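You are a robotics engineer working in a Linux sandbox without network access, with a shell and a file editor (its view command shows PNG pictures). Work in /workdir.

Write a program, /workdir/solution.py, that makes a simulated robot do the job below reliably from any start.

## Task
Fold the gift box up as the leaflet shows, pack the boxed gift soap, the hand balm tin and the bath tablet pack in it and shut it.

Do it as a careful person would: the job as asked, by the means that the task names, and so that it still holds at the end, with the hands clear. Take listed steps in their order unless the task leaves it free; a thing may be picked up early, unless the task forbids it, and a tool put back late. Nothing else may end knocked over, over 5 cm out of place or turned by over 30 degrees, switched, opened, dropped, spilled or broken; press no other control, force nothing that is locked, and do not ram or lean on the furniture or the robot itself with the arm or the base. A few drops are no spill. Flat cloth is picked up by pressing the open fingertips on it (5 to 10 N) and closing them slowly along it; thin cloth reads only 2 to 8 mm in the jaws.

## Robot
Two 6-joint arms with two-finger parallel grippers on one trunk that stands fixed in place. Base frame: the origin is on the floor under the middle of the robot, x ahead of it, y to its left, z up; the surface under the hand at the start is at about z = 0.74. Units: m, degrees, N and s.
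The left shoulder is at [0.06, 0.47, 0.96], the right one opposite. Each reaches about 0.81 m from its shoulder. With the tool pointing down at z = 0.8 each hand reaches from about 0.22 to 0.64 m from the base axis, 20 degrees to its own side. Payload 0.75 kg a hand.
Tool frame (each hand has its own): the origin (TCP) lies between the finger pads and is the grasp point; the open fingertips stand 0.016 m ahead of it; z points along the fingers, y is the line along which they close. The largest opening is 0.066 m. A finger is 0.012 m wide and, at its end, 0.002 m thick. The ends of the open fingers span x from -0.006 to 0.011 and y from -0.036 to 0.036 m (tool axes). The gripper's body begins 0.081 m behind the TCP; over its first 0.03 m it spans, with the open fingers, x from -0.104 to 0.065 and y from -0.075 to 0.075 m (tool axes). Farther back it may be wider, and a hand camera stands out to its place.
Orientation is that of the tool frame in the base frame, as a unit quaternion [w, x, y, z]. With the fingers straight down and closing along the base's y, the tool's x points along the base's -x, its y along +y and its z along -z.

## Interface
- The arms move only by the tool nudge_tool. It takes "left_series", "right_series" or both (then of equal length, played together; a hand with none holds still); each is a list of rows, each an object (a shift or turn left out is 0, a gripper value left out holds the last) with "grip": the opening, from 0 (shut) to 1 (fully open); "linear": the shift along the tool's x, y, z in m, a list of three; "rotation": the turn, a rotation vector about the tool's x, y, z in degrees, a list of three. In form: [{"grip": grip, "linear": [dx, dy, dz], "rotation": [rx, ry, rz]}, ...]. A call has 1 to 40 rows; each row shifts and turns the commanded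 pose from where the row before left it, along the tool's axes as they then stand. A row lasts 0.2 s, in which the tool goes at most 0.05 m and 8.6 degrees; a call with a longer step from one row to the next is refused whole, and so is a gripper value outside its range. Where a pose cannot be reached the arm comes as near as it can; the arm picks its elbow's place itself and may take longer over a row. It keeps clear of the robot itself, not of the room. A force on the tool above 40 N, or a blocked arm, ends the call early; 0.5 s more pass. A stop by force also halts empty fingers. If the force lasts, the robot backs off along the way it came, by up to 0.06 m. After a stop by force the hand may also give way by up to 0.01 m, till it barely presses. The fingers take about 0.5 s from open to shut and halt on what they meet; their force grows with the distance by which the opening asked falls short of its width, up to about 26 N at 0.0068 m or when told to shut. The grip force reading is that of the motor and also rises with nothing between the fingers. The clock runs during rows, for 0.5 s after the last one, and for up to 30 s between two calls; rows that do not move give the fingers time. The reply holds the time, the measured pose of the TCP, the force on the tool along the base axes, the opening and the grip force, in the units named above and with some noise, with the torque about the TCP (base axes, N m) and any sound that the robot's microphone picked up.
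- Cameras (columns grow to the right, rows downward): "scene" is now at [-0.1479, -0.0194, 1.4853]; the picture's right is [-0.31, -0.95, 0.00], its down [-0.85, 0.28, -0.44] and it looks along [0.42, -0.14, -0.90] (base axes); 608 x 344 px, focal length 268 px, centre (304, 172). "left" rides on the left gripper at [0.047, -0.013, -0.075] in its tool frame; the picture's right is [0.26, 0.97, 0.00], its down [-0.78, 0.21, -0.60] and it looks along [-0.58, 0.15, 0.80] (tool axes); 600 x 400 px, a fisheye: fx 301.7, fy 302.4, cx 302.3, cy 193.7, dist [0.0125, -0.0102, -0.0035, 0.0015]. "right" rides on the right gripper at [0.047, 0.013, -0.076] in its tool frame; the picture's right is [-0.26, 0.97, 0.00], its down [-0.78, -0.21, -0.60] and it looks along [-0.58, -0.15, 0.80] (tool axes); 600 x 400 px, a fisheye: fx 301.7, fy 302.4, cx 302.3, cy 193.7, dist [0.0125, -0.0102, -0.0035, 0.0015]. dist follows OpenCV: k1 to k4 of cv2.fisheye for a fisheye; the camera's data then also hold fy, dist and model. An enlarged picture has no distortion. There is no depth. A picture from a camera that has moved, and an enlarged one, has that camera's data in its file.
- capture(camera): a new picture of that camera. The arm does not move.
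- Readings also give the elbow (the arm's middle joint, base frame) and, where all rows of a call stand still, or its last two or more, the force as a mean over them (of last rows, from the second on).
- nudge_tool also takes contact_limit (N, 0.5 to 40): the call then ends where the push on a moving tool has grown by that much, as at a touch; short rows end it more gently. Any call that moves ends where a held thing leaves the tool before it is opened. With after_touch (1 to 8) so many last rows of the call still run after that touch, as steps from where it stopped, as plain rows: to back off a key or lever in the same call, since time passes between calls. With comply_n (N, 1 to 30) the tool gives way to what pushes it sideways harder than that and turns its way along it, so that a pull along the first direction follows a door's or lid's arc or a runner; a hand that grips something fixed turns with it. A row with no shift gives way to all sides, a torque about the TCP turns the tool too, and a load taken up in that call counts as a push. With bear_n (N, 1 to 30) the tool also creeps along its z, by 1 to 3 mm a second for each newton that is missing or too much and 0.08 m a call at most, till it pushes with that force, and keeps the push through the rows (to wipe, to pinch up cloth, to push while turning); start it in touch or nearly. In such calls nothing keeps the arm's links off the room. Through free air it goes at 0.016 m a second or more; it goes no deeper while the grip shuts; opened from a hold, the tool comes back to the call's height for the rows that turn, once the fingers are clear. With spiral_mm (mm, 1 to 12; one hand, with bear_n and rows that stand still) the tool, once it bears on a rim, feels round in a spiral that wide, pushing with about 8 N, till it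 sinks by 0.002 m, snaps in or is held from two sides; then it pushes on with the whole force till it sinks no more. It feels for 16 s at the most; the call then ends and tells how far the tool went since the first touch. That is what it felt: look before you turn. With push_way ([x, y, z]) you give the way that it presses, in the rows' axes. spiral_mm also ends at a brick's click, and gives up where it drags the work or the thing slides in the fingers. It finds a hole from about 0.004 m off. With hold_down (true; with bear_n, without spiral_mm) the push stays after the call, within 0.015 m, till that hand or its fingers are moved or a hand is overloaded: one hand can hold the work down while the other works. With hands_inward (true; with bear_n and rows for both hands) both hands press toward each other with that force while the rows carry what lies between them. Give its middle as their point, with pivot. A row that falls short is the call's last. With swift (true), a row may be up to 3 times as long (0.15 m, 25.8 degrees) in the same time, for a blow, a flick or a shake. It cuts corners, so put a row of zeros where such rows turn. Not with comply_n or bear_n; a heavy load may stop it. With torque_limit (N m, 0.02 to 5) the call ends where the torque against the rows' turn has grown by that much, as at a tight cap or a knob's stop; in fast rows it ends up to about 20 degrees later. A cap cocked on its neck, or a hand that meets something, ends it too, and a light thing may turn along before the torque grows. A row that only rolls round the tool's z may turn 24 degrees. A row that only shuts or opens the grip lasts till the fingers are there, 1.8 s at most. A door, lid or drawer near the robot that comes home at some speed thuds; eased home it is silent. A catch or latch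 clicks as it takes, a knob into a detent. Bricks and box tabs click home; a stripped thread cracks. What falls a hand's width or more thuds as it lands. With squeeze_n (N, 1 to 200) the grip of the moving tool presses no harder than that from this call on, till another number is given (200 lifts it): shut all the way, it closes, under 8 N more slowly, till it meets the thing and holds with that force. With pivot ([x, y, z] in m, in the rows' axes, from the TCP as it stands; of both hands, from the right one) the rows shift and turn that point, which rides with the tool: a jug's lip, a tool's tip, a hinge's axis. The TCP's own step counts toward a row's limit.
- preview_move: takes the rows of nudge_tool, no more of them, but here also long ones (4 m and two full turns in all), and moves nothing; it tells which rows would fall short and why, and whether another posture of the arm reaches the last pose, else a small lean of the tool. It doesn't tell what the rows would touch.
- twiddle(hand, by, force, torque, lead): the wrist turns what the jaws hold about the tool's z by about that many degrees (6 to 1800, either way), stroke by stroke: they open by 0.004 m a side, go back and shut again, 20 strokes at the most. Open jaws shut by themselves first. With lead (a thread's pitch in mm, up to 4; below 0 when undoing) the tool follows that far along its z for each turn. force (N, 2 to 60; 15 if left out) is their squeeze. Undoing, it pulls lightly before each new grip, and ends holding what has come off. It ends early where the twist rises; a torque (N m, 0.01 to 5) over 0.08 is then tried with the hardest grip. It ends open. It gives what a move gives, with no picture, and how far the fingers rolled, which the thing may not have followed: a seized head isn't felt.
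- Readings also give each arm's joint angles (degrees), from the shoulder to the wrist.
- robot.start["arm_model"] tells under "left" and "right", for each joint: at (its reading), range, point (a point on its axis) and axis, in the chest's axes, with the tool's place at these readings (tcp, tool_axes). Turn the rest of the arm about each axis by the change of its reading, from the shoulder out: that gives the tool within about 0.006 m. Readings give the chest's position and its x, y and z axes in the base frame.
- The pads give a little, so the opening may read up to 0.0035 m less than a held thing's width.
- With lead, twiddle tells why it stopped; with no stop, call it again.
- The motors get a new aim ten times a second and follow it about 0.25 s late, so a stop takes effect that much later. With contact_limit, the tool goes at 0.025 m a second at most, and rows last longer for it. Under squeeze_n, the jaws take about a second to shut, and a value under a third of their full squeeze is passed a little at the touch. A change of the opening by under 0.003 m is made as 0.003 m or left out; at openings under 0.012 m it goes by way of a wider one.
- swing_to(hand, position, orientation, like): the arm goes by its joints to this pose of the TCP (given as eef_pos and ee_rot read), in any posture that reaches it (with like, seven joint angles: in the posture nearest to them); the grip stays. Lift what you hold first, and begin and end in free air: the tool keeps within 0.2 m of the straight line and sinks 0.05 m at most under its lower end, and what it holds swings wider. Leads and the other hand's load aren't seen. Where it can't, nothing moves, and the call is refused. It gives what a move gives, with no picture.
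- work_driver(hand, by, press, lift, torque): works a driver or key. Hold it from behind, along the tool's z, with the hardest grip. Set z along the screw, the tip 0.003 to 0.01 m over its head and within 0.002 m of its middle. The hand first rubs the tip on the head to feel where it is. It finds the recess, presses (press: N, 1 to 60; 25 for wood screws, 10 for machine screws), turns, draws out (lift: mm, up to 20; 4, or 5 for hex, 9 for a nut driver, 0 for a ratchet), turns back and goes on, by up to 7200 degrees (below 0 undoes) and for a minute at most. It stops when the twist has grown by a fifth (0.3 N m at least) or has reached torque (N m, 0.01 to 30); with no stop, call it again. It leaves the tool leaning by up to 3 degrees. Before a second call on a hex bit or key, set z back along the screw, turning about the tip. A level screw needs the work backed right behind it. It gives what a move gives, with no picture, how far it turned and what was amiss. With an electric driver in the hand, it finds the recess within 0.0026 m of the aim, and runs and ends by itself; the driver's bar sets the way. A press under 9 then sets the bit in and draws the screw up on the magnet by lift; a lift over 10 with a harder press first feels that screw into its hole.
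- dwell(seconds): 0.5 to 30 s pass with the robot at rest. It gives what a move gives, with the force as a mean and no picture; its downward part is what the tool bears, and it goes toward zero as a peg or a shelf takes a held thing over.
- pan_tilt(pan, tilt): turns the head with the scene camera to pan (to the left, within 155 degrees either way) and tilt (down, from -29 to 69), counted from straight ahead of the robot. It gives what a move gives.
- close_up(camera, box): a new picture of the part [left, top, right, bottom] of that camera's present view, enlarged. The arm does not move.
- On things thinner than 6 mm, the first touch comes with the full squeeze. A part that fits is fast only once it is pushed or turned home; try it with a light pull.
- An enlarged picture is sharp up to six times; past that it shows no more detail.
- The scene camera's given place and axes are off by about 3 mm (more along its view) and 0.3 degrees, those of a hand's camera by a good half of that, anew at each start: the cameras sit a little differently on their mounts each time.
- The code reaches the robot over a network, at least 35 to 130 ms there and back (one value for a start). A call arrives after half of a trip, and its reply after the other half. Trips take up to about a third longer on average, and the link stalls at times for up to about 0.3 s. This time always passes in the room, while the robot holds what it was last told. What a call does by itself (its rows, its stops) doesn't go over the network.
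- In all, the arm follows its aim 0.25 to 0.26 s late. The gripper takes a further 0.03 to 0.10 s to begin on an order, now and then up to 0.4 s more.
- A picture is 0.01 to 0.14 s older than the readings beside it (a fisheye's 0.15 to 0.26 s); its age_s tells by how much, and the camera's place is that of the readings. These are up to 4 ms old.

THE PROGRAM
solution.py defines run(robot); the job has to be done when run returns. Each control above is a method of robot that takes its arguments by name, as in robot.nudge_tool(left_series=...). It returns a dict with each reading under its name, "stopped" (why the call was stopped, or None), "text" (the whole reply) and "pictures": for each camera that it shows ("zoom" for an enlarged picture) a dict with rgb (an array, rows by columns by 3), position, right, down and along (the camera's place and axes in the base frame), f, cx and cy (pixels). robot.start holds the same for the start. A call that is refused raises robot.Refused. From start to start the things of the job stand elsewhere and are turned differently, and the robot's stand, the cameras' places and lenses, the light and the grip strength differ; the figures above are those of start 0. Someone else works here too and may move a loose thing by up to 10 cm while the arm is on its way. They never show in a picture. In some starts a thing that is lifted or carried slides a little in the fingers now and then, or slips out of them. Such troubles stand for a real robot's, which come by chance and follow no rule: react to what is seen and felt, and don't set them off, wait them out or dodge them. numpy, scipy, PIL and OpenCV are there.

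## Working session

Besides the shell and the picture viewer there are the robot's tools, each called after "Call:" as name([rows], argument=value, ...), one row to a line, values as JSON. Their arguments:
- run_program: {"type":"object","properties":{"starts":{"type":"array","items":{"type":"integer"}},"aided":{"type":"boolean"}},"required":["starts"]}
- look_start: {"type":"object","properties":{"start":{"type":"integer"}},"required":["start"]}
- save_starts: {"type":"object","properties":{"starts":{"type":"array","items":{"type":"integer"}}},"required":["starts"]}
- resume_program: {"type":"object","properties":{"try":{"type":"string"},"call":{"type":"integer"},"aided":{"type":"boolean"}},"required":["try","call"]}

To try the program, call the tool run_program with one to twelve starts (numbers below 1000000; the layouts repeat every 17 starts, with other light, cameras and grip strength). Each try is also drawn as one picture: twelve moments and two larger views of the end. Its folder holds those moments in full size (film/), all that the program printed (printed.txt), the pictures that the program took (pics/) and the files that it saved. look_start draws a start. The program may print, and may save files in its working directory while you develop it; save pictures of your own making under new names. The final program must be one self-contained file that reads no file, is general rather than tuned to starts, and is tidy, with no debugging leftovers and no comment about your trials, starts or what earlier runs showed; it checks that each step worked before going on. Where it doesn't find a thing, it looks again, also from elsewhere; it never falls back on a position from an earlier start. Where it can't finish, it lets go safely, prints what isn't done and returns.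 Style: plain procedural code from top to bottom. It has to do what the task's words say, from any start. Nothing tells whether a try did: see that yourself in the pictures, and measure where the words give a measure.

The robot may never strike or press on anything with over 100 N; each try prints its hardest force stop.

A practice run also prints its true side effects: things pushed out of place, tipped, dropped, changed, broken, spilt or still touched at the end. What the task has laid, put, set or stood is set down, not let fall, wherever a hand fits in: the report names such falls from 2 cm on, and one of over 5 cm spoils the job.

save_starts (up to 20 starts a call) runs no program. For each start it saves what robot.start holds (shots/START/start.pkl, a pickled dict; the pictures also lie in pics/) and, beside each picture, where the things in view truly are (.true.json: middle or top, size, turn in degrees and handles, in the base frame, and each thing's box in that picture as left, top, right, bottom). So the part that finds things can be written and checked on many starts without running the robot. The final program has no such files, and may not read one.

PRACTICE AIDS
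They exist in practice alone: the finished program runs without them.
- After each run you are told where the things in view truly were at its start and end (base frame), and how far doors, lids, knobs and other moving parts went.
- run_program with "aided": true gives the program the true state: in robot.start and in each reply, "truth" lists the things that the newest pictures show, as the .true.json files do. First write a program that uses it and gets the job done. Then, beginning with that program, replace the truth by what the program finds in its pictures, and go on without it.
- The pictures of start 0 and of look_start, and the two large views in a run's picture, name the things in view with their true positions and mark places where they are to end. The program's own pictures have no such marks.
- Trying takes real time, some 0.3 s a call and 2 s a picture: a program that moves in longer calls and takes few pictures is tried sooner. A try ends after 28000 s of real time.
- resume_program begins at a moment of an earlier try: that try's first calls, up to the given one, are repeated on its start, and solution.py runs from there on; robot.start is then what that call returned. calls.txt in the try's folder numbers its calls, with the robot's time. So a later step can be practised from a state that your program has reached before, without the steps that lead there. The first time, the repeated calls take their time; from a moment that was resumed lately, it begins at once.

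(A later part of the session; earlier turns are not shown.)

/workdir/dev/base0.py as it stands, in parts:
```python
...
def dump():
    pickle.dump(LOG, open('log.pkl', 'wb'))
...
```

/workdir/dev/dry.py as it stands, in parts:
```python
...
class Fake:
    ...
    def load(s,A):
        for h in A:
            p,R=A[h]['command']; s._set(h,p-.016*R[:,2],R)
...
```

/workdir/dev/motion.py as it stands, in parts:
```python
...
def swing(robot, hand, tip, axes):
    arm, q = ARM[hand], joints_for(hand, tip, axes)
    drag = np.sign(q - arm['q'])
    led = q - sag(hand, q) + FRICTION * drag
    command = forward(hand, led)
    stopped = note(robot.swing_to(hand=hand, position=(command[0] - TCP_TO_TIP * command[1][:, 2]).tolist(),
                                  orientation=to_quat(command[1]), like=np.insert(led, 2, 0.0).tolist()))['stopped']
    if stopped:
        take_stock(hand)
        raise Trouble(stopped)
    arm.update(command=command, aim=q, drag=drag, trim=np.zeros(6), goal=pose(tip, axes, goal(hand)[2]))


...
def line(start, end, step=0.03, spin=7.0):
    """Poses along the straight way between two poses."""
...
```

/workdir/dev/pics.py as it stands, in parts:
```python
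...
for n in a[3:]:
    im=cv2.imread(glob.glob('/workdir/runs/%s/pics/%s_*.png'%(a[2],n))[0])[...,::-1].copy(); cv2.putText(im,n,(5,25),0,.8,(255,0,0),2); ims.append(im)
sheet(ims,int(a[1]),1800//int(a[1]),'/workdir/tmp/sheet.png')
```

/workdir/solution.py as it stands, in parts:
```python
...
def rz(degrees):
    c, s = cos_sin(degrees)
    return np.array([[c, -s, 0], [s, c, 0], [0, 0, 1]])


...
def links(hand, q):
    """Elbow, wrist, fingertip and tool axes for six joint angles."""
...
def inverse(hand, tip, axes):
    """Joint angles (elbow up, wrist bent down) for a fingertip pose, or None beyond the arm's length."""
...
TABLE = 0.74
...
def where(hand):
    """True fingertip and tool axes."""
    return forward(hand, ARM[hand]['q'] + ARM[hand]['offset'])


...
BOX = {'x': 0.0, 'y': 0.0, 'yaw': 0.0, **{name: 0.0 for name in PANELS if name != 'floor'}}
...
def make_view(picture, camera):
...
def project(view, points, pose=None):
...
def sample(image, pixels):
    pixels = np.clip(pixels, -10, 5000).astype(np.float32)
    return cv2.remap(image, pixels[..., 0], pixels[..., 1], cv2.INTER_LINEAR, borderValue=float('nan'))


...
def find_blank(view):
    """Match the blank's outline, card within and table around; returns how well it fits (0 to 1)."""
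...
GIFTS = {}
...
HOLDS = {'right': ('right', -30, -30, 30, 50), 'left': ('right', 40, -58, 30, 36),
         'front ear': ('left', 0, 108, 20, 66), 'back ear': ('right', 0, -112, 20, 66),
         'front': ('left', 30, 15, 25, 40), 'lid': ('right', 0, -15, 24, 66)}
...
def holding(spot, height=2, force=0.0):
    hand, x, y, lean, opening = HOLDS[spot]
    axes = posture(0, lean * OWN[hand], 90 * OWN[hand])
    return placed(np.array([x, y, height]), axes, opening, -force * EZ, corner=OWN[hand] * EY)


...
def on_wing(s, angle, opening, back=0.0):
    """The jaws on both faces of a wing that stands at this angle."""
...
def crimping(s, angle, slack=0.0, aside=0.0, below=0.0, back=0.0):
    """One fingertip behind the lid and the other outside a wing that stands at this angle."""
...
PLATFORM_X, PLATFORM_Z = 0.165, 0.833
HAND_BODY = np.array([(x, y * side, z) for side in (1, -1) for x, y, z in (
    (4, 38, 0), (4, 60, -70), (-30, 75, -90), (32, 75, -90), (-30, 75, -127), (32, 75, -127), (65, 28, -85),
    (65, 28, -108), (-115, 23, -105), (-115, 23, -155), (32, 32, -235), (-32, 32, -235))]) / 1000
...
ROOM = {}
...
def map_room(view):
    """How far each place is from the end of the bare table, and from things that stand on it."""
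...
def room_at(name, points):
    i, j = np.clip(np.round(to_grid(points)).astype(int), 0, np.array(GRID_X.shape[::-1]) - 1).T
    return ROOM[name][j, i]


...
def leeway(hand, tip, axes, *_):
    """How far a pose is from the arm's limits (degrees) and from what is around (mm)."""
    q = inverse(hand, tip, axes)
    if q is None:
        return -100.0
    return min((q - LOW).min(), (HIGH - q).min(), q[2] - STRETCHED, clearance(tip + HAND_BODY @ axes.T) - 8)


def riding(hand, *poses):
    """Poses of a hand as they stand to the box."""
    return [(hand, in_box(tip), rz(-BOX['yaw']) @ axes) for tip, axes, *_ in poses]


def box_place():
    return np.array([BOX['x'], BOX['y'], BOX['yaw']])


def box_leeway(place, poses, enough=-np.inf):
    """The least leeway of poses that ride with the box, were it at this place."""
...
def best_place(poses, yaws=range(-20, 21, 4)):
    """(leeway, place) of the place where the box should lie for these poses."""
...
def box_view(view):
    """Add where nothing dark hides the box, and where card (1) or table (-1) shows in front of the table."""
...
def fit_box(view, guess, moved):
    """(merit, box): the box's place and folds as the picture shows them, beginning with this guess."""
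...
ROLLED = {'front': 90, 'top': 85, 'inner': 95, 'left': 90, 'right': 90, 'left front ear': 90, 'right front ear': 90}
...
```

```bash
cd /workdir && sed -n 1500,1996p solution.py
```

```text
def bend_wing(robot, hand, s, angle=128):
    """Pinch a wing of the sloping lid and turn it inward about its hinge."""
    start = BOX[SIDES[s] + ' wing']
    arrive(robot, hand, on_wing(s, start, 40, 55), over_box())
    move(robot, hand, on_wing(s, start, 40), *[on_wing(s, start, 0)] * 3)
    move(robot, hand, *(on_wing(s, a, 0) for a in np.linspace(start, angle, 21)[1:]))
    wait(robot, 4)
    rest = 0.6 * angle
    move(robot, hand, *(on_wing(s, a, 0) for a in np.arange(angle - 7, rest, -7)))
    move(robot, hand, on_wing(s, rest, 24), on_wing(s, rest, 24), on_wing(s, rest, 24, 55))
    leave(robot, hand, over_box())


def crimp_wing(robot, hand, s, angle, seconds):
    """Take the corner between the lid and a half-bent wing in the jaws and squeeze the wing over."""
    start = min(BOX[SIDES[s] + ' wing'], 90)
    arrive(robot, hand, crimping(s, start, 14, 55, 22, 40), over_box())
    move(robot, hand, crimping(s, start, 14, 8, 16), crimping(s, start, 8), step=0.015)
    move(robot, hand, *(crimping(s, a) for a in np.linspace(start, angle, 12)), crimping(s, angle))
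    wait(robot, seconds)
    move(robot, hand, *(crimping(s, a, 2) for a in np.linspace(angle, 95, 8)[1:]), crimping(s, 90, 14, 8, 16),
         crimping(s, 90, 14, 55, 22, 40))
    leave(robot, hand, over_box())


def bend_flap(robot, hand, angle=135, low=15):
    """Pinch the lid's flap and turn it over, lowering the lid to make room for the wrist."""
    slope, start, rest = lid_slope(), BOX['flap'], 0.6 * angle
    arrive(robot, hand, on_flap(slope, start, 40, 45), 0.15)
    move(robot, hand, on_flap(slope, start, 40), *[on_flap(slope, start, 0)] * 3)
    move(robot, hand, *(on_flap(*both, 0) for both in np.linspace((slope, start), (low, angle), 21)[1:]))
    wait(robot, 4)
    move(robot, hand, *(on_flap(*both, 0) for both in np.linspace((low, angle), (slope, rest), 11)[1:]))
    move(robot, hand, on_flap(slope, rest, 24), on_flap(slope, rest, 24), on_flap(slope, rest, 24, 45))
    leave(robot, hand, 0.2)


def push_lid_over(robot):
    """With the right hand on the front wall, push the lid over till its wings are inside the sides."""
    arrive(robot, 'right', on_front(0, -77, 68, 50, 50))
    observe(robot)
    slope = lid_slope()
    move(robot, 'right', on_front(0, -77, 66, 50, 50), on_front(0, -77, 58, 50, 50, 10), step=0.004)
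    arrive(robot, 'left', behind_lid(slope, 12, out=205), 0.15)
    move(robot, 'left', behind_lid(slope, 12))
    move(robot, 'left', *(behind_lid(a, 0, 0.7) for a in np.linspace(slope, 140, 22)))
    move(robot, 'right', on_front(0, -77, 58, 50, 50), on_front(0, -150, 80, 50, 50))
    leave(robot, 'right')
    move(robot, 'left', behind_lid(150, 0, 1), behind_lid(152, 0, 1, 75, 40))


def press_lid(robot):
    """Press the lid down with the right hand for as long as it gives way."""
    for z, force in ((66, 2.5), (57, 3), (51, 4)):
        if where('right')[0][2] > goal('right')[0][2] + 0.009:
            break
        move(robot, 'right', on_lid(-55, z, 5, force), step=0.005)
    else:
        insist(robot, 'right', -EZ, 12, 0.002)
    wait(robot, 3)


def tuck_flap(robot):
    """Take the lid over from the left hand, which then backs the box, and steer the flap in behind the front wall."""
    slope, flap = lid_slope(), BOX['flap']
    arrive(robot, 'right', tucking(slope, flap, back=50), 0.15)
    move(robot, 'right', tucking(slope, flap, back=10), tucking(slope + 1, flap), step=0.01)
    move(robot, 'left', behind_lid(slope, 15, 0, 75, 40), behind_box(15, 115), behind_box(15), behind_box(0))
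    play(robot, right=route('right', [tucking(156, 90, 1.5), tucking(158, 105, 2.5), tucking(159, 113, 3)], 0.004),
         left=route('left', [behind_box(0, force=f) for f in (1, 2, 2.5)]))
    move(robot, 'right', tucking(163, 110, 3), tucking(167, 105, 2.5, down=26, weight=1.5),
         tucking(172, 98, 2, down=17, weight=2.5), step=0.004)
    play(robot, right=route('right', [on_lid(-53, 74, 10, 2.5)], 0.006), left=route('left', [behind_box(0)]))
    press_lid(robot)
    move(robot, 'left', behind_box(15))
    leave(robot, 'left')
    leave(robot, 'right')


# ---------------------------------------------------------------- carrying the gifts
GIFT_SEATS = {'soap': (26, 22, 30), 'tin': (-42, 25, 20), 'tablets': (-22, -28, 30)}    # x, y and the most lean there


def gripping(place, yaw, grasp, height, opening):
    """The jaws across a gift that lies with its length along yaw, with the pads' middle at this height."""
    twist, lean, roll = grasp
    axes = rz(yaw + twist) @ posture(lean, 0, 0) @ rz(roll)
    tip = np.r_[place[:2], TABLE + height / 1000] + axes @ [-np.mean(TIP_EDGE), 0, 7] / 1000
    return pose(tip, axes, opening / OPENING)


def grasps(gift, most_lean):
    """(turn against the gift's length, lean along it, roll), the more upright ones first."""
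    twists = range(0, 360, 15) if gift['name'] == 'tin' else (0, 180)
    return [(twist, -lean, roll) for lean in range(0, most_lean + 1, 5) for twist in twists for roll in (0, 180)]


def grasp_leeway(hand, gift, grasp):
    """The least leeway of a hand that takes a gift, also between its open fingers and the other gifts or the box."""
    low, high = (gripping(gift['place'], gift['yaw'], grasp, z, OPENING) for z in (13, 92))
    half = GIFT_SIZES[gift['name']][1] / 2 + 9 - 4 * gift['packed']
    tips, knuckles = (low[0] + np.array([(x, (half + y) * side, z) for x in (-6, 15) for y in (0, thick)
                                         for side in (1, -1)]) @ low[1].T / 1000 for z, thick in ((0, 7), (-48, 19)))
    room = [gift_distance(other, tips).min() * 3 + 6 for other in GIFTS.values() if other is not gift]
    room.append(clearance(low[0] + FINGERS @ low[1].T) - 14)
    if BOX['inner'] > 80:
        beyond = np.array([np.max(np.abs(in_box(point)[:2]) - [86, 79]) for point in knuckles])
        room.append(10 + (-beyond.max() if gift['packed'] else beyond.min()))
    return min([ROOMY, leeway(hand, *low), leeway(hand, *high)] + room)


def carry_leeway(hand, gift, grasp, place, yaw):
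    start, end = (gripping(p, y, grasp, 92, 0) for p, y in ((gift['place'], gift['yaw']), (place, yaw)))
    path = [start] + line(start, end, 0.05, 20) + [gripping(place, yaw, grasp, 13, 0)]
    least = min(leeway(hand, *step) for step in path)
    if least > -50 and np.abs(np.diff([inverse(hand, *step[:2]) for step in path], axis=0)).max() > 60:
        return -100.0
    return min(least, ROOMY)


def plan_packing(gift):
    """(leeway, grasp) of the right hand's best way to put a gift in its seat."""
    *seat, most_lean = GIFT_SEATS[gift['name']]
    plans = []
    for grasp in grasps(gift, most_lean):
        least = grasp_leeway('right', gift, grasp)
        if least > 0:
            least = min(least, carry_leeway('right', gift, grasp, at(*seat, 0), BOX['yaw'] - grasp[0]))
        plans.append((least, grasp))
    return max(plans, key=lambda plan: plan[0] + 0.15 * plan[1][1])


def plan_shifting(gift, zone):
    """(hand, grasp, place, height) to take a gift out of this zone of points, or else nearer to the right hand;
    None where no hand can grip it."""
    others = [other for other in loose_gifts() if other is not gift]
    outline, plans = box_outline(BOX), []
    spots = [np.array([x, y, 0]) for x in np.arange(0.29, 0.56, 0.02) for y in np.arange(-0.37, 0.06, 0.02)]
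    for spot in spots:
        there = dict(gift, place=spot)
        if (room_at('table', spot) < 55 or gift_distance(there, outline).min() < 25
                or any(gift_distance(other, spot[None])[0] < 78 for other in others)):
            continue
        way = np.linspace(gift['place'], spot, 12)
        blocked = any(gift_distance(other, way[1:]).min() < 55 for other in others)
        blocked |= any(gift_distance(dict(gift, place=p), outline).min() < 5 for p in way[2:])
        far = max(0, np.linalg.norm((spot - shoulder('right'))[:2]) - 0.46)
        cost = (gift_distance(there, zone).min() < 40) + 3 * far + 0.1 * blocked + np.hypot(*(way[-1] - way[0])[:2])
        plans.append((cost, spot, 18 if not blocked else 45 if outline[:, 2].max() < TABLE + 0.02 else 92))
    plans.sort(key=lambda plan: plan[0])
    for least in (8, 0):
        for hand in ('right', 'left'):
            usable = sorted(((grasp_leeway(hand, gift, grasp), grasp) for grasp in grasps(gift, 35)),
                            key=lambda pair: -pair[0] - 0.3 * pair[1][1])
            usable = [grasp for room, grasp in usable if room > least][:6]
            for _, spot, height in plans if usable else ():
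                for grasp in usable:
                    if carry_leeway(hand, gift, grasp, spot, gift['yaw']) > least:
                        return hand, grasp, spot, height
    return None


def free_room(gift, place):
    """mm between a gift that lies at this place and all that is around it."""
    rim = place + np.c_[gift_rim(gift['name'])[0].reshape(-1, 2), np.zeros(48)] @ rz(gift['yaw']).T / 1000
    return min([clearance(rim) - 20, gift_distance(dict(gift, place=place), box_outline(BOX)).min()]
               + [gift_distance(other, rim).min() for other in GIFTS.values() if other is not gift])


def drag_gift(robot, gift, toward):
    """Press on the top of a gift that cannot be gripped where it lies, and draw it clear, if possible this way."""
    def worth(shift):
        room = [free_room(gift, place + shift * share) for share in np.linspace(0, 1, 7)]
        nearer = np.linalg.norm((toward - place)[:2]) - np.linalg.norm((toward - place - shift)[:2])
        return min(room[-1], 40) + 500 * nearer - 100 * (min(room) < min(room[0] - 2, 5))

    def on_top(axes, shift, push=NO_PUSH):
        return pose(place + shift - axes[:, 0] * np.mean(TIP_EDGE) / 1000, axes, 0.4, push)

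    def room(hand, axes):
        stations = [on_top(axes, way + EZ * up) for way in (0 * shift, shift) for up in (0, 0.08)]
        return min([ROOMY, clearance(stations[0][0] + FINGERS @ axes.T) - 14] + [leeway(hand, *s) for s in stations])

    place = gift['place']
    shift = max((rz(angle) @ EX * far for angle in range(0, 360, 15) for far in (0.02, 0.04, 0.06)), key=worth)
    hand, axes = max(((hand, gripping(place, gift['yaw'] + 90, grasp, 0, 0)[1]) for hand in HANDS
                      for grasp in grasps(gift, 35)), key=lambda plan: room(*plan) - 40 * plan[1][2, 2])
    arrive(robot, hand, on_top(axes, 0.015 * EZ))
    move(robot, hand, on_top(axes, 0.002 * EZ), on_top(axes, 0.002 * EZ, -6 * EZ),
         on_top(axes, shift + 0.002 * EZ, 3 * unit(shift) - 6 * EZ), step=0.006)
    gift['misses'] = 0
    leave(robot, hand)


def take_gift(robot, hand, gift, grasp):
    """Look at a gift from close above and grip it; returns whether it is in the jaws."""
    width = GIFT_SIZES[gift['name']][1]

    def at_height(z, opening=width + 18 - 8 * gift['packed']):
        return gripping(gift['place'], gift['yaw'], grasp, z + CARD * gift['packed'], opening)

    arrive(robot, hand, at_height(70, OPENING))
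    if not sight_gift(robot, hand, gift) or grasp_leeway(hand, gift, grasp) < -6:
        return False
    move(robot, hand, at_height(70), at_height(42))
    settle(robot, hand)
    move(robot, hand, at_height(13), step=0.012)
    if where(hand)[0][2] > goal(hand)[0][2] + 0.008:
        return False
    move(robot, hand, *[at_height(13, 0)] * 6, squeeze_n=10)
    if abs(1000 * LAST[hand + '_opening'] - width + 1) > 5:
        move(robot, hand, *[at_height(13)] * 3, squeeze_n=200)
        return False
    return True


def set_down(robot, hand, grasp, height, place, yaw):
    """Carry the gripped gift at this height over a place and lower it onto it."""
    move(robot, hand, gripping(place, yaw, grasp, height, 0), carrying=True)
    settle(robot, hand, carrying=True)
    move(robot, hand, gripping(place, yaw, grasp, 1000 * (place[2] - TABLE) + 12, 0), step=0.012, carrying=True)


def carry_gift(robot, hand, gift, grasp, height, target):
    """Move a gift at this height and set it down where target() then says, as (place of its foot, yaw), or else back
    where it was; returns whether it has slipped out of the jaws."""
    def in_the_jaws():
        return 1000 * LAST[hand + '_opening'] > width - 10

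    width, slipped = GIFT_SIZES[gift['name']][1], False
    gift['misses'] += 1
    if take_gift(robot, hand, gift, grasp):
        gift['misses'] = 0
        for aim in (target, lambda: (gift['place'] - EZ * GIFT_SIZES[gift['name']][2] / 1000, gift['yaw'])):
            with suppress(Trouble):
                lift(robot, hand, (height - 7) / 1000, carrying=True)
                set_down(robot, hand, grasp, height, *aim())
                break
            wait(robot, 1)
            if not in_the_jaws():
                break
        slipped = not in_the_jaws()
        move(robot, hand, *[(*goal(hand)[:2], (width + 6) / OPENING)] * 3, squeeze_n=200)
    leave(robot, hand)
    return slipped


# ---------------------------------------------------------------- the job, step by step
ROLLED = {'front': 90, 'top': 85, 'inner': 95, 'left': 90, 'right': 90, 'left front ear': 90, 'right front ear': 90}
SPRUNG = {'front': 50, 'top': 55, 'inner': 62}
BACKED = {'back': 90, 'left back ear': 90, 'right back ear': 90}
SHUT = dict(BACKED, lid=90, flap=88)
AJAR = ({'back': 45, 'lid': 29}, {'back': 50, 'lid': 47, 'flap': 65})


def until(done, most, failure):
    """Count the attempts at something till it is done."""
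    for attempt in range(most):
        if done():
            return
        yield attempt
    if not done():
        raise Trouble(failure)


def work_zone():
    """Points that the flat blank sweeps on its way to where it is folded."""
    return np.vstack([box_outline(dict(BOX, x=x, y=y, yaw=yaw)) for end in ((0.33, 0.03, 0), (0.41, 0.03, 0))
                      for x, y, yaw in np.linspace(box_place(), end, 8)])


def shift_gift(robot, gift, zone):
    plan = gift['misses'] < 3 and plan_shifting(gift, zone)
    if not plan:
        return drag_gift(robot, gift, np.array([0.38, -0.25, TABLE]))
    hand, grasp, spot, height = plan
    carry_gift(robot, hand, gift, grasp, height, lambda: (spot + TABLE * EZ, gift['yaw']))


def clear_table(robot):
    """Move the gifts out of the blank's way."""
    def in_the_way():
        return [gift for gift in loose_gifts() if gift_distance(gift, work_zone()).min() < 28]

    for _ in until(lambda: not in_the_way(), 12, 'the gifts could not be moved aside'):
        shift_gift(robot, min(in_the_way(), key=lambda gift: gift['place'][1]), work_zone())
        observe(robot)
        find_gifts(robot)


def fold_sides(robot):
    for name in SIDES.values():
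        edge = EDGES[name]
        poses = riding('left', catching(edge, 8, 0), catching(edge, 8, 90), catching(edge, 0, 0, tilt=34),
                       catching(edge, 0, 0, tilt=34, twist=0), carrying(edge, 70), carrying(edge, 158))
        for attempt in until(lambda: BOX[name] > 82, 5, 'the %s side does not stand' % name):
            prepare(robot, name, poses)
            bend_side(robot, 'left', name, 1.5 * attempt)
            observe(robot, {name: 93, name + ' front ear': -35, name + ' back ear': -35})


def fold_ears(robot):
    for s, e in ((-1, -1), (1, -1), (1, 1), (-1, 1)):
        spot, hand = ('back ear', 'left') if e > 0 else ('front ear', 'right')
        name = SIDES[s] + ' ' + spot
        poses = riding(hand, *(forking(s, e, a, 24) for a in (-38, 0, 50, 100, 150)),
                       forking(s, e, -38, 48, 0, 100, 25))
        if e > 0:
            poses += riding(hand, squaring(s, 108, 42), squaring(s, 108, 100))
        for attempt in until(lambda: BOX[name] > 79, 4, 'the %s does not stay in' % name):
            prepare(robot, spot, poses)
            bend_ear(robot, hand, s, e, BOX[name], 150 + 5 * attempt, 5 + 3 * attempt)
            observe(robot, {name: 86, SIDES[s]: 90})
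            if e > 0:
                square_side(robot, hand, s)
                observe(robot, {SIDES[s]: 90})


def front_stays(robot):
    """Look whether the front wall stands by itself, which it does only with its inner wall rolled."""
    observe(robot, ROLLED, SPRUNG)
    if BOX['front'] > 78:
        BOX.update(ROLLED)
    return BOX['front'] > 78


def fold_front(robot):
    edge = EDGES['front']
    rolled = riding('right', astride(-182, 80, 25, 50), rolling(75), rolling(0), rolling(-80), astride(-83.5, 5, 0, 0),
                    astride(-92, 100, 0, 34), on_front(-30, -71, 56, 0, 20), on_front(-30, -71, 100, 0, 20))
    prepare(robot, 'front', rolled + riding('right', catching(edge, 8, 0), catching(edge, 0, 0, tilt=34),
                                            carrying(edge, 96)))
    for attempt in until(lambda: BOX['front'] > 25, 4, 'the front wall does not come up'):
        raise_front(robot, 'right', attempt)
        observe(robot, {'front': 43})
    for _ in until(lambda: len(CLICKS) >= 2 and BOX['inner'] > 80, 6, 'the tabs have not clicked home'):
        again = BOX['inner'] > 30
        if again:
            release(robot)
            prepare(robot, 'front', rolled)
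        sprung = again and not front_stays(robot)
        if sprung:
            roll_again(robot, 'right')
        elif again:
            straddle_front(robot, 'right')
        else:
            roll_inner(robot, 'right')
        BOX.update(ROLLED)
        seat_tabs(robot, 'right', 12 if sprung else 7)
        if front_stays(robot):
            press_tabs(robot, 'right', 24 if again else 16)
            front_stays(robot)


def fold_back(robot):
    edge = EDGES['back']
    poses = riding('left', catching(edge, 8, 0), catching(edge, 0, 0, tilt=34), scooping(9, 48, 22, 66),
                   *(scooping(a, 90 - a, 30, 0) for a in (28, 60, 96)))
    for attempt in until(lambda: lid_slope() > 24, 4, 'the back wall does not come up'):
        prepare(robot, 'lid', poses)
        raise_back(robot, 'left', attempt)
        BOX['lid'] = -1.5
        observe(robot, {'back': 37})


def fold_wings(robot):
    for s, side in SIDES.items():
        name, crimps = side + ' wing', 0
        for _ in until(lambda: BOX[name] > 91 - 2 * crimps, 6, 'the %s does not stay in' % name):
            fold_back(robot)
            if BOX[name] < 55:
                prepare(robot, 'lid', riding('left', on_wing(s, 0, 40, 55),
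                                             *(on_wing(s, a, 0) for a in (0, 45, 90, 128))))
                bend_wing(robot, 'left', s)
                observe(robot, {'back': BOX['back'], name: 73})
            else:
                prepare(robot, 'lid', riding('left', *(crimping(s, a, 14, 55, 22, 40) for a in (73, 90)),
                                             *(crimping(s, a) for a in (73, 120, 170))))
                crimp_wing(robot, 'left', s, min(164 + 2 * s + 4 * crimps, 176), 5 + 2 * crimps)
                observe(robot, {'back': BOX['back'], name: 95})
                crimps += 1


def fold_flap(robot):
    for _ in until(lambda: BOX['flap'] > 58, 4, 'the flap does not stay bent'):
        prepare(robot, 'lid', riding('left', on_flap(lid_slope(), 0, 40, 45), on_flap(lid_slope(), 0, 0),
                                     on_flap(25, 70, 0), on_flap(15, 135, 0)))
        bend_flap(robot, 'left')
        observe(robot, {'back': BOX['back'] - 8, 'flap': 77})


def closing_poses():
    slope = lid_slope()
    return (riding('left', behind_lid(slope, 12, out=205), *(behind_lid(a) for a in (slope, 60, 90, 120, 150)),
                   behind_lid(152, 0, 0, 75, 40), behind_box(15, 115), behind_box(0))
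            + riding('right', on_front(0, -77, 58, 50, 50), on_front(0, -150, 100, 50, 50), tucking(152, 77, back=50),
                     tucking(159, 113), on_lid(-55, 56, 5), on_lid(-55, 100, 5)))


def well_packed(gift):
    """Whether a gift lies in the box, clear of where the wings and the flap go."""
    run = np.arange(-76, 77, 4)
    lining = [at(x, y, 0) for x in (-76, 76) for y in run] + [at(x, y, 0) for x in run for y in (-60, 76)]
    return gift['packed'] and gift_distance(gift, np.array(lining)).min() > 0


def pack_gift(robot, gift):
    def seat():
        observe(robot)
        return at(*GIFT_SEATS[gift['name']][:2], CARD), BOX['yaw'] - grasp[0]

    slipped = False
    for _ in until(lambda: well_packed(gift) and not slipped, 10, 'the %s is not in its place' % gift['name']):
        room, grasp = plan_packing(gift)
        if room > 0 and gift['misses'] < 3:
            slipped = carry_gift(robot, 'right', gift, grasp, 92, seat)
        elif not gift['packed']:
            shift_gift(robot, gift, box_outline(BOX))
        else:
            slipped = False
            drag_gift(robot, gift, seat()[0])
        observe(robot)
        find_gifts(robot)


def place_for_packing(robot):
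    poses = closing_poses()
    for x, y, lean in GIFT_SEATS.values():
        poses += riding('right', *(gripping(at(x, y, 0), BOX['yaw'], (0, 5 - lean, 0), z, 0) for z in (15, 92)))
    release(robot)
    make_room(robot, poses)


def pack_gifts(robot):
    place_for_packing(robot)
    press_tabs(robot, 'right')
    observe(robot)
    find_gifts(robot)
    for name in list(GIFT_SIZES) * 2:
        pack_gift(robot, GIFTS[name])


def shut_lid(robot):
    presses = 0
    for attempt in until(lambda: lid_slope() > 177 - presses / 2, 5, 'the lid does not shut'):
        if lid_slope() > 130:
            arrive(robot, 'right', on_lid(-55, 74, 5), over_box())
            press_lid(robot)
            leave(robot, 'right')
            presses += 1
        else:
            if attempt:
                fold_wings(robot)
                fold_flap(robot)
            place_for_packing(robot)
            push_lid_over(robot)
            observe(robot, dict(BACKED, lid=59, flap=BOX['flap']))
            tuck_flap(robot)
        observe(robot, SHUT, *AJAR)


def look_again(robot):
    """Find the box and the gifts as an interrupted move has left them."""
    if not loose_gifts():
        return observe(robot, SHUT, *AJAR)
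    if BOX['front'] > 25 and len(CLICKS) < 2:
        front_stays(robot)
    observe(robot, {name: BOX[name] for name in free_folds(BOX) if name != 'lid'})
    find_gifts(robot)


STEPS = (('finding the things', survey), ('clearing the table', clear_table), ('folding the sides', fold_sides),
         ('folding the ears', fold_ears), ('folding the front wall', fold_front), ('raising the back wall', fold_back),
         ('bending the wings', fold_wings), ('bending the flap', fold_flap), ('packing the gifts', pack_gifts),
         ('shutting the lid', shut_lid))


def run(robot):
    note(robot.start)
    for hand in HANDS:
        take_stock(hand)
    for number, (what, step) in enumerate(STEPS):
        for attempt in range(3):
            try:
                if attempt and ROOM:
                    look_again(robot)
                step(robot)
                break
            except (Trouble, robot.Refused) as trouble:
                print('Trouble with %s: %s' % (what, trouble))
                let_go(robot)
        else:
            print('Not done: ' + ', '.join(what for what, _ in STEPS[number:]))
            return
    print('The gift box is folded, packed and shut.')
```

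```bash
cd /workdir && cat > tmp/leaf_when.py <<'E'
import sys,glob,json,cv2,numpy as np
run=sys.argv[1]; ims=[]
X,Y=np.meshgrid(np.arange(0.70,0.40,-0.0005),np.arange(0.42,-0.12,-0.0005),indexing='ij')
for n in sys.argv[2:]:
    f=glob.glob('runs/%s/pics/%s_*.png'%(run,n))[0]; c=json.load(open(f[:-4]+'.json')); im=cv2.imread(f)
    c=c.get('camera',c) if isinstance(c.get('camera',None),dict) else c
    A=np.c_[c['right'],c['down'],c['along']]; d=(np.dstack([X,Y,np.full_like(X,.74)])-c['position'])@A
    u=(c['cx']-.5+c['f']*d[...,0]/d[...,2]).astype('f4'); v=(c['cy']-.5+c['f']*d[...,1]/d[...,2]).astype('f4')
    o=cv2.remap(im,u,v,cv2.INTER_LINEAR)
    for x in np.arange(.45,.7,.05): r=int((.70-x)/.0005); cv2.line(o,(0,r),(o.shape[1],r),(0,0,255),1); cv2.putText(o,'%.2f'%x,(0,r-3),0,.7,(0,0,255),2)
    for y in np.arange(-.1,.42,.1): k=int((.42-y)/.0005); cv2.line(o,(k,0),(k,o.shape[0]),(255,0,0),1)
    cv2.putText(o,n,(80,40),0,1.4,(0,255,255),3); ims.append(cv2.resize(o,None,fx=.55,fy=.55,interpolation=cv2.INTER_AREA))
while len(ims)%3: ims.append(0*ims[0])
cv2.imwrite('tmp/leaf_when.png',np.vstack([np.hstack(ims[i:i+3]) for i in range(0,len(ims),3)]))
E
python3 tmp/leaf_when.py 082_start1000 513 527 531 542 559 573 || cat runs/082_start1000/pics/513_zoom.json
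```

```text
(no output)
```

View /workdir/tmp/leaf_when.png

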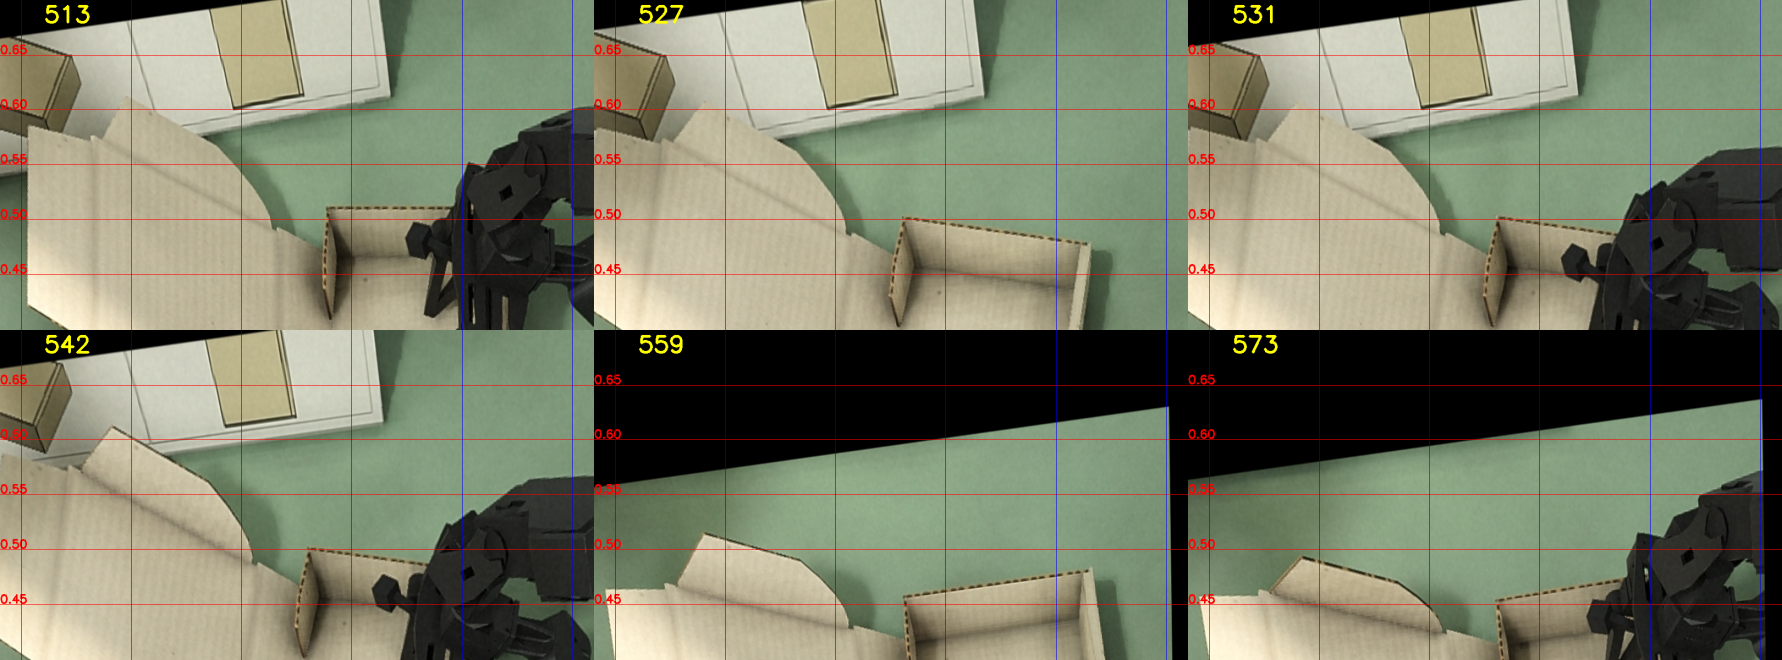

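```bash
cd /workdir && cat > tmp/leaf_why.py <<'E'
import sys,glob,json,cv2,numpy as np
sys.path.insert(0,'/workdir')
import solution as S
def load(run,n,cam='scene'):
    f=glob.glob('runs/%s/pics/%s_*.png'%(run,n))[0]; c=json.load(open(f[:-4]+'.json'))
    c={k:(np.array(v) if isinstance(v,list) else v) for k,v in c.items()}; c['rgb']=cv2.imread(f)[...,::-1].copy()
    return S.make_view(c,cam)
v=load('082_start1000','040'); print(S.find_blank(v),S.box_place()); S.map_room(v)
S.BOX.update(S.ROLLED,x=.358,y=.056,yaw=-8,back=37,lid=-1.5); S.BOX['left back ear']=S.BOX['right back ear']=86
bv=S.box_view(load('082_start1000','531')); S.BOX.update(S.fit_box(bv,dict(S.BOX),['back'])[1]); print({k:round(float(x),3) for k,x in S.BOX.items()})
def rep(t,p):
    pts=p[0]+S.HAND_BODY@p[1].T; c=S.room_at('things',pts)+400*(pts[:,2]-S.TABLE); k=c.argmin()
    q=S.inverse('left',*p[:2]); e,w,_,_=S.links('left',q)
    print('%-14s leeway %5.1f clear %5.1f'%(t,S.leeway('left',*p),c[k]),(S.HAND_BODY[k]*1000).round(),pts[k].round(3),'maxx',pts[pts[:,0].argmax()].round(3),'wrist',w.round(3),'q',q.round())
rep('in',S.on_wing(1,0,40,55))
for a in (0,15,30,45,60,77,90,110,128): rep('a%d'%a,S.on_wing(1,a,0))
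rep('out',S.on_wing(1,77,24,55))
for y in np.arange(0,.6,.05):
    xs=np.arange(.36,.8,.002); r=S.room_at('things',np.c_[xs,np.full_like(xs,y)]); print('y %.2f edge x %.3f'%(y,xs[np.argmax(r<0)]),end='; ')
E
python3 tmp/leaf_why.py; echo; ls shots | tr '\n' ' '; python3 - <<'E'
import json,glob
for f in glob.glob('/workdir/shots/14/pics/*scene*.true.json')+glob.glob('/workdir/shots/14/*scene*.true.json'):
    d=json.load(open(f)); print(f); print(json.dumps(d)[:1500])
E
```

```text
0.5385635495185852 [  0.272   0.218 -18.   ]
{'x': 0.362, 'y': 0.064, 'yaw': -8.274, 'front': 90.0, 'top': 85.0, 'inner': 95.0, 'back': 29.483, 'lid': -1.474, 'flap': 0.0, 'right': 90.0, 'right back ear': 85.059, 'right front ear': 90.0, 'right wing': 0.0, 'left': 90.0, 'left back ear': 84.379, 'left front ear': 90.0, 'left wing': 0.0}
in             leeway -12.6 clear  -4.6 [-115.   23. -155.] [0.652 0.451 0.899] maxx [0.652 0.451 0.899] wrist [0.544 0.51  0.948] q [ -5.  44.  85.  60.  82. -40.]
a0             leeway   2.6 clear  10.6 [ -30.   75. -127.] [0.561 0.414 0.814] maxx [0.645 0.403 0.874] wrist [0.537 0.462 0.923] q [  1.  46.  87.  64.  76. -41.]
a15            leeway   5.7 clear  13.7 [-30.  75. -90.] [0.575 0.369 0.814] maxx [0.648 0.379 0.908] wrist [0.543 0.455 0.932] q [  2.  46.  85.  63.  78. -54.]
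a30            leeway   4.0 clear  12.0 [-115.   23. -105.] [0.634 0.302 0.916] maxx [0.647 0.342 0.943] wrist [0.558 0.44  0.951] q [  3.  46.  80.  56.  81. -63.]
a45            leeway   4.9 clear  12.9 [-30.  75. -90.] [0.598 0.325 0.865] maxx [0.629 0.306 0.978] wrist [0.562 0.42  0.975] q [  6.  44.  79.  50.  82. -72.]
a60            leeway  24.0 clear  32.0 [ 32.  75. -90.] [0.571 0.35  0.861] maxx [0.604 0.326 0.921] wrist [0.551 0.397 1.002] q [  8.  40.  81.  43.  78. -82.]
a77            leeway  37.2 clear  52.2 [ 32.  75. -90.] [0.569 0.331 0.892] maxx [0.58  0.298 0.955] wrist [0.521 0.373 1.029] q [ 12.  33.  88.  36.  69. -93.]
a90            leeway  43.4 clear  74.5 [ 32.  75. -90.] [0.557 0.318 0.915] maxx [0.56  0.335 0.948] wrist [0.487 0.357 1.042] q [  15.   27.   95.   32.   59. -100.]
a110           leeway  32.4 clear 109.5 [ 32.  75. -90.] [0.531 0.311 0.935] maxx [0.531 0.311 0.935] wrist [0.435 0.369 1.034] q [  15.   19.  110.   41.   42. -126.]
a128           leeway  12.1 clear 131.7 [ 65.  28. -85.] [0.49  0.35  0.906] maxx [0.503 0.31  0.945] wrist [0.394 0.387 1.013] q [  14.   16.  121.   63.   32. -163.]
out            leeway  40.3 clear  61.7 [ 32.  75. -90.] [0.579 0.36  0.938] maxx [0.591 0.327 1.001] wrist [0.532 0.402 1.074] q [  8.  30.  83.  34.  77. -91.]
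y 0.00 edge x 0.360; y 0.05 edge x 0.360; y 0.10 edge x 0.608; y 0.15 edge x 0.596; y 0.20 edge x 0.588; y 0.25 edge x 0.576; y 0.30 edge x 0.568; y 0.35 edge x 0.556; y 0.40 edge x 0.544; y 0.45 edge x 0.534; y 0.50 edge x 0.572; y 0.55 edge x 0.672; 
0 1 10 11 12 13 14 15 16 2 3 4 5 6 7 8 9 /workdir/shots/14/pics/000_scene.true.json
{"time_s": 0.0, "things": [{"name": "gift box", "centre": [0.271, 0.22, 0.741], "size": [0.173, 0.163, 0.003], "yaw": -18.0, "tilt": 0, "foot_top_z": [0.74, 0.743], "box": [179, 142, 243, 186]}, {"name": "boxed gift soap", "centre": [0.319, -0.089, 0.751], "size": [0.075, 0.048, 0.022], "yaw": 72.0, "tilt": 0, "foot_top_z": [0.74, 0.762], "box": [291, 131, 316, 149]}, {"name": "gift box inside", "top": [0.271, 0.222, 0.743], "size": [0.146, 0.126], "yaw": -18.0}, {"name": "hand balm tin", "centre": [0.544, -0.024, 0.75], "size": [0.048, 0.048, 0.02], "yaw": 69.0, "tilt": 0, "foot_top_z": [0.74, 0.76], "box": [269, 86, 283, 99]}, {"name": "bath tablet pack", "centre": [0.462, 0.086, 0.75], "size": [0.085, 0.036, 0.02], "yaw": 164.0, "tilt": 0, "foot_top_z": [0.74, 0.76], "box": [240, 102, 256, 126]}, {"name": "gift box right back ear", "centre": [0.412, 0.288, 0.741], "handles": [[0.414, 0.31, 0.741]], "moves": "turns", "axis": [0.95, -0.31, 0.0], "pivot": [0.403, 0.259, 0.741], "now": 0.0, "shut_open": [90.0, 0.0], "box": [181, 129, 202, 142]}, {"name": "gift box back wall", "centre": [0.304, 0.323, 0.741], "moves": "turns", "axis": [0.95, -0.31, 0.0], "pivot": [0.296, 0.298, 0.741], "now": -0.0, "shut_open": [90.0, 0.0], "box": [161, 140, 196, 188]}, {"name": "gift box right lid wing", "centre": [0.435, 0.393, 0.741], "handles": [[0.454, 0.399, 0.741]], "moves": "turns", "axis": [-0.31, -0.95, 0.0], "pivot": [0.414, 0.396, 0.741], "now": 0.0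, "shut_open": [90.0, 0.0], "box":
```

View /workdir/runs/082_start1000/pics/040_scene.png

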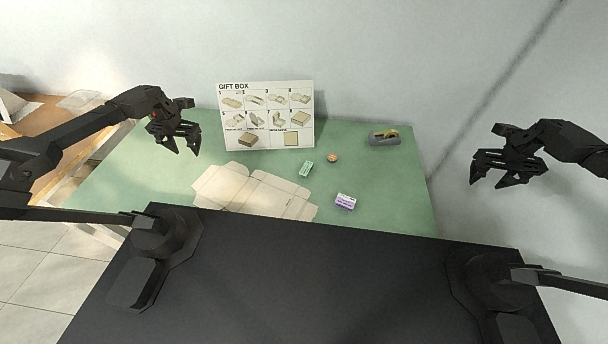

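```bash
cd /workdir && python3 - <<'E'
import json,glob
for k in range(17):
    for f in glob.glob('/workdir/shots/%d/pics/*.true.json'%k):
        t=[t for t in json.load(open(f))['things'] if 'leaf' in t['name']]
        if t: print(k,t[0]); break
    else: print(k,'none')
E
ls -d runs/08[12]* | sed 's/.*start//' | while read n; do echo -n "$n:$((n%17)) "; done; echo; grep -n "def map_room" -A22 dev/room.py | tail -9; nproc
```

```text
0 none
1 none
2 none
3 none
4 none
5 none
6 none
7 {'name': 'leaflet', 'centre': [0.601, 0.233, 0.873], 'size': [0.42, 0.193, 0.265], 'yaw': -89.0, 'tilt': 0, 'foot_top_z': [0.74, 1.005], 'box': [190, 61, 308, 143]}
8 none
9 none
10 none
11 none
12 none
13 none
14 none
15 none
16 none
114:12 115:13 116:14 117:15 118:16 119:0 120:1 121:2 122:3 123:4 124:5 129:10 1000:14 125:6 126:7 127:8 128:9 130:11 2004:15 30008:3 400011:1 555556:13 700005:13 987653:4 
33-                                    - cv2.distanceTransform(1 - free, cv2.DIST_L2, 5))
34-
35-
36-def room_at(name, points):
37-    i, j = np.clip(np.round(to_grid(points)).astype(int), 0, np.array(GRID_X.shape[::-1]) - 1).T
38-    return ROOM[name][j, i]
39-
40-
41-def clearance(points):
2
```

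```bash
cd /workdir && cat > tmp/leaf_fit.py <<'E'
import sys,glob,json,cv2,pickle,numpy as np
sys.path.insert(0,'/workdir')
import solution as S
from scipy.optimize import minimize
def load(f,cam='scene'):
    c=json.load(open(f[:-4]+'.json'))
    c={k:(np.array(v) if isinstance(v,list) else v) for k,v in c.items()}; c['rgb']=cv2.imread(f)[...,::-1].copy()
    return S.make_view(c,cam)
v=load('runs/082_start1000/pics/040_scene.png')
def back(u,w,z):
    r=v['axes']@[u-v['cx']+.5,w-v['cy']+.5,v['f']]; return v['position']+r*(z-v['position'][2])/r[2]
c=[back(226,150,.74),back(315,146,.74),back(215,82,1.005),back(313,80,1.005)]
print(np.round(c,3).tolist(), 'run-back', np.linalg.norm((c[2]+c[3]-c[0]-c[1])[:2])/2)
LEAN=np.linalg.norm((c[2]+c[3]-c[0]-c[1])[:2])/2/.265
def plate(p,s,h): return np.array([p[0],p[1],.74])+np.stack([LEAN*h,s,h],-1)@S.rz(p[2]).T
out={};tiles=[]
runs={int(d.split('start')[1])%17:d for d in sorted(glob.glob('runs/08[12]_*'))}
for k in sorted(runs):
    v=load(sorted(glob.glob(runs[k]+'/pics/*_scene.png'))[2]); S.find_blank(v)
    S.GIFTS.clear()
    for t in json.load(open('shots/%d/pics/000_scene.true.json'%k))['things']:
        if any(w in t['name'] for w in ('soap','tin','tablet')): S.GIFTS[t['name']]={'place':np.array(t['centre'])}
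    S.map_room(v)
    g=v['green']-.3*v['light']; s=np.linspace(-.2,.2,30); h=np.linspace(.005,.11,15)
    def score(p):
        i=np.vstack([plate(p,s,0*s+.006),plate(p,0*h+.204,h),plate(p,0*h-.204,h)]); o=np.vstack([plate(p,s,0*s-.006),plate(p,0*h+.216,h),plate(p,0*h-.216,h)])
        a=S.sample(g,S.project(v,np.stack([i,o]))); return -np.nanmean(np.clip(a[1]-a[0],-.1,.3))
    p=min(((x,y,a) for x in np.arange(.48,.66,.008) for y in np.arange(.05,.4,.008) for a in range(-20,21,3)),key=score)
    p=minimize(lambda q:score(q/[1e3,1e3,3]),np.array(p)*[1e3,1e3,3],method='Nelder-Mead',options={'initial_simplex':np.array(p)*[1e3,1e3,3]+np.vstack([np.zeros(3),4*np.eye(3)])}).x/[1e3,1e3,3]
    print(k,p.round(3),round(float(score(p)),2),end=' | ')
    out[k]=dict(leaf=p,lean=LEAN,room={a:b.copy() for a,b in S.ROOM.items()},run=runs[k],gifts=dict(S.GIFTS))
pickle.dump(out,open('tmp/leaves.pkl','wb'))
E
time python3 tmp/leaf_fit.py
```

```text
[[0.532, 0.479, 0.74], [0.618, 0.06, 0.74], [0.673, 0.502, 1.005], [0.747, 0.093, 1.005]] run-back 0.13803863439554384
0 [ 0.578  0.026 -1.226] -0.28 | 1 [ 0.667  0.129 11.664] -0.24 | 2 [ 0.607  0.137 -7.553] -0.24 | 3 [0.665 0.069 3.952] -0.23 | 4 [ 0.609  0.203 -3.329] -0.27 | 5 [ 0.544  0.232 16.378] -0.28 | 6 [ 0.676  0.239 -1.984] -0.23 | 7 [0.504 0.232 0.86 ] -0.21 | 8 [ 0.697  0.146 -1.083] -0.22 | 9 [0.673 0.091 4.114] -0.21 | 10 [ 0.6    0.208 -5.324] -0.28 | 11 [  0.658   0.13  -14.293] -0.09 | 12 [0.613 0.097 5.828] -0.27 | 13 [ 0.598  0.219 11.924] -0.23 | 14 [ 0.569  0.271 11.382] -0.25 | 15 [  0.536   0.114 -15.771] -0.27 | 16 [0.562 0.252 5.778] -0.26 | 
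real	1m24.507s
user	1m24.047s
sys	0m0.647s
```

```bash
cd /workdir && cat > tmp/leaf_eval.py <<'E'
import sys,pickle,cv2,numpy as np
sys.path.insert(0,'/workdir')
import solution as S
from solution import *
L=pickle.load(open('tmp/leaves.pkl','rb'))
DENSE=np.vstack([HAND_BODY]+[(HAND_BODY+np.roll(HAND_BODY,k,0))/2 for k in (1,2,12)])
def true_clear(e,place,poses):
    spin,mid=rz(place[2]),np.array([place[0],place[1],TABLE]); least=999
    for hand,tip,axes in poses:
        p=(mid+spin@tip/1000+DENSE@(spin@axes).T-[e['leaf'][0],e['leaf'][1],TABLE])@rz(e['leaf'][2])
        least=min(least,1000*np.max([(e['lean']*p[:,2]-p[:,0])*.887,np.abs(p[:,1])-.21,p[:,2]-.265],axis=0).min())
    return least
def other(place,poses):
    keep=ROOM['things']; ROOM['things']=0*keep+500; r=box_leeway(place,poses); ROOM['things']=keep; return r
def steps():
    base={k:0. for k in BOX}
    hold=lambda s: riding(HOLDS[s][0],holding(s),holding(s,95))
    st=dict(base,**ROLLED,x=.36,y=.05,back=37,lid=-1.5); st['left back ear']=st['right back ear']=86
    for b in (30,37):
        BOX.update(st,back=b); yield 'wing%d'%b,riding('left',on_wing(1,0,40,55),*(on_wing(1,a,0) for a in (0,45,90,128)))+hold('lid')
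    BOX.update(st,back=32); BOX['right wing']=73
    yield 'crimp',riding('left',*(crimping(1,a,14,55,22,40) for a in (73,90)),*(crimping(1,a) for a in (73,120,170)))+hold('lid')
def variant(e,new,lean):
    ROOM.update(e['room'])
    if new:
        t=e['room']['things']; blocked=t<0
        ROOM['things']=np.where(blocked,-2.0*np.cumsum(blocked,1),t)
    def clearance(points):
        platform=np.hypot(np.maximum(points[:,0]-PLATFORM_X,0),np.maximum(points[:,2]-PLATFORM_Z,0))
        return min(1000*platform.min(),(room_at('things',points)+lean*(points[:,2]-TABLE)).min())
    S.clearance=clearance
if __name__=='__main__':
  for k in (5,7,14,16,15,13):
    e=L[k]
    for name,poses in steps():
        row='%2d %-7s'%(k,name)
        for new,lean in ((0,400),(1,400),(1,480)):
            variant(e,new,lean); lw,p=best_place(poses)
            row+=' | %5.1f (%.2f %5.2f %3d) true %4.0f other %4.1f'%(lw,*p,true_clear(e,p,poses),other(p,poses))
        print(row,flush=True)
E
time python3 tmp/leaf_eval.py
```

```text
 5 wing30  |   6.5 (0.30  0.03   0) true   30 other  6.5 |   5.3 (0.30  0.02   0) true   33 other  5.3 |   6.5 (0.30  0.03   0) true   30 other  6.5
 5 wing37  |  12.5 (0.31  0.12   0) true   17 other 12.5 |  12.9 (0.30  0.13   0) true   23 other 12.9 |  12.9 (0.30  0.13   0) true   23 other 12.9
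 5 crimp   |  19.4 (0.34  0.06   8) true   17 other 19.4 |  19.4 (0.34  0.06   8) true   17 other 19.4 |  20.2 (0.32  0.07   4) true   12 other 20.6
 7 wing30  |   9.0 (0.34  0.06   0) true  -10 other  9.0 |   5.0 (0.32  0.05   4) true   29 other  5.0 |   6.7 (0.33  0.05   4) true   20 other  6.7
 7 wing37  |  17.3 (0.30  0.11  -8) true    2 other 17.3 |  12.9 (0.30  0.13   0) true   39 other 12.9 |  14.7 (0.29  0.12  -4) true   29 other 14.7
 7 crimp   |  20.8 (0.34  0.05   8) true   15 other 20.8 |  20.8 (0.34  0.05   8) true   15 other 20.8 |  20.8 (0.34  0.05   8) true   15 other 20.8
14 wing30  |  14.7 (0.35  0.04  -4) true    7 other 14.7 |  10.5 (0.34  0.05   0) true   30 other 10.5 |  11.8 (0.35  0.05   0) true   21 other 11.8
14 wing37  |  18.5 (0.36  0.07  -8) true   -4 other 18.5 |  17.1 (0.30  0.11  -8) true   41 other 17.3 |  17.1 (0.31  0.10  -8) true   34 other 17.1
14 crimp   |  22.0 (0.35  0.03   8) true   37 other 22.0 |  22.0 (0.35  0.03   8) true   37 other 22.0 |  21.7 (0.33  0.04   4) true   28 other 22.0
16 wing30  |  15.3 (0.36  0.04  -4) true   -3 other 15.4 |  10.8 (0.35  0.04   0) true   24 other 10.8 |  13.3 (0.34  0.04  -4) true   14 other 13.3
16 wing37  |  18.1 (0.35  0.08  -8) true    2 other 18.1 |  17.1 (0.31  0.10  -8) true   35 other 17.1 |  17.3 (0.33  0.09  -8) true   18 other 17.6
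16 crimp   |  22.0 (0.31  0.05   0) true   30 other 22.0 |  22.0 (0.31  0.05   0) true   30 other 22.0 |  22.0 (0.34  0.04   4) true   28 other 22.0
15 wing30  |  19.2 (0.37  0.03  -8) true   18 other 19.2 |  17.9 (0.39  0.05  -4) true   39 other 17.9 |  17.9 (0.39  0.05  -4) true   39 other 17.9
15 wing37  |  21.1 (0.36  0.05 -12) true   14 other 21.1 |  18.8 (0.37  0.06  -8) true   36 other 18.8 |  20.7 (0.35  0.06 -12) true   25 other 20.7
15 crimp   |  22.0 (0.35  0.04   0) true   92 other 22.0 |  22.0 (0.35  0.04   0) true   92 other 22.0 |  22.0 (0.35  0.04   0) true   92 other 22.0
13 wing30  |  15.2 (0.39  0.06   0) true    0 other 15.2 |  12.4 (0.36  0.05   0) true   28 other 12.4 |  12.4 (0.36  0.05   0) true   28 other 12.4
13 wing37  |  18.1 (0.35  0.08  -8) true   18 other 18.1 |  17.7 (0.32  0.10  -8) true   40 other 17.7 |  17.4 (0.34  0.08  -8) true   27 other 17.6
13 crimp   |  22.0 (0.35  0.04   4) true   27 other 22.0 |  22.0 (0.35  0.04   4) true   27 other 22.0 |  22.0 (0.33  0.03   0) true   21 other 22.0
real	0m36.225s
user	0m36.225s
sys	0m0.148s
```

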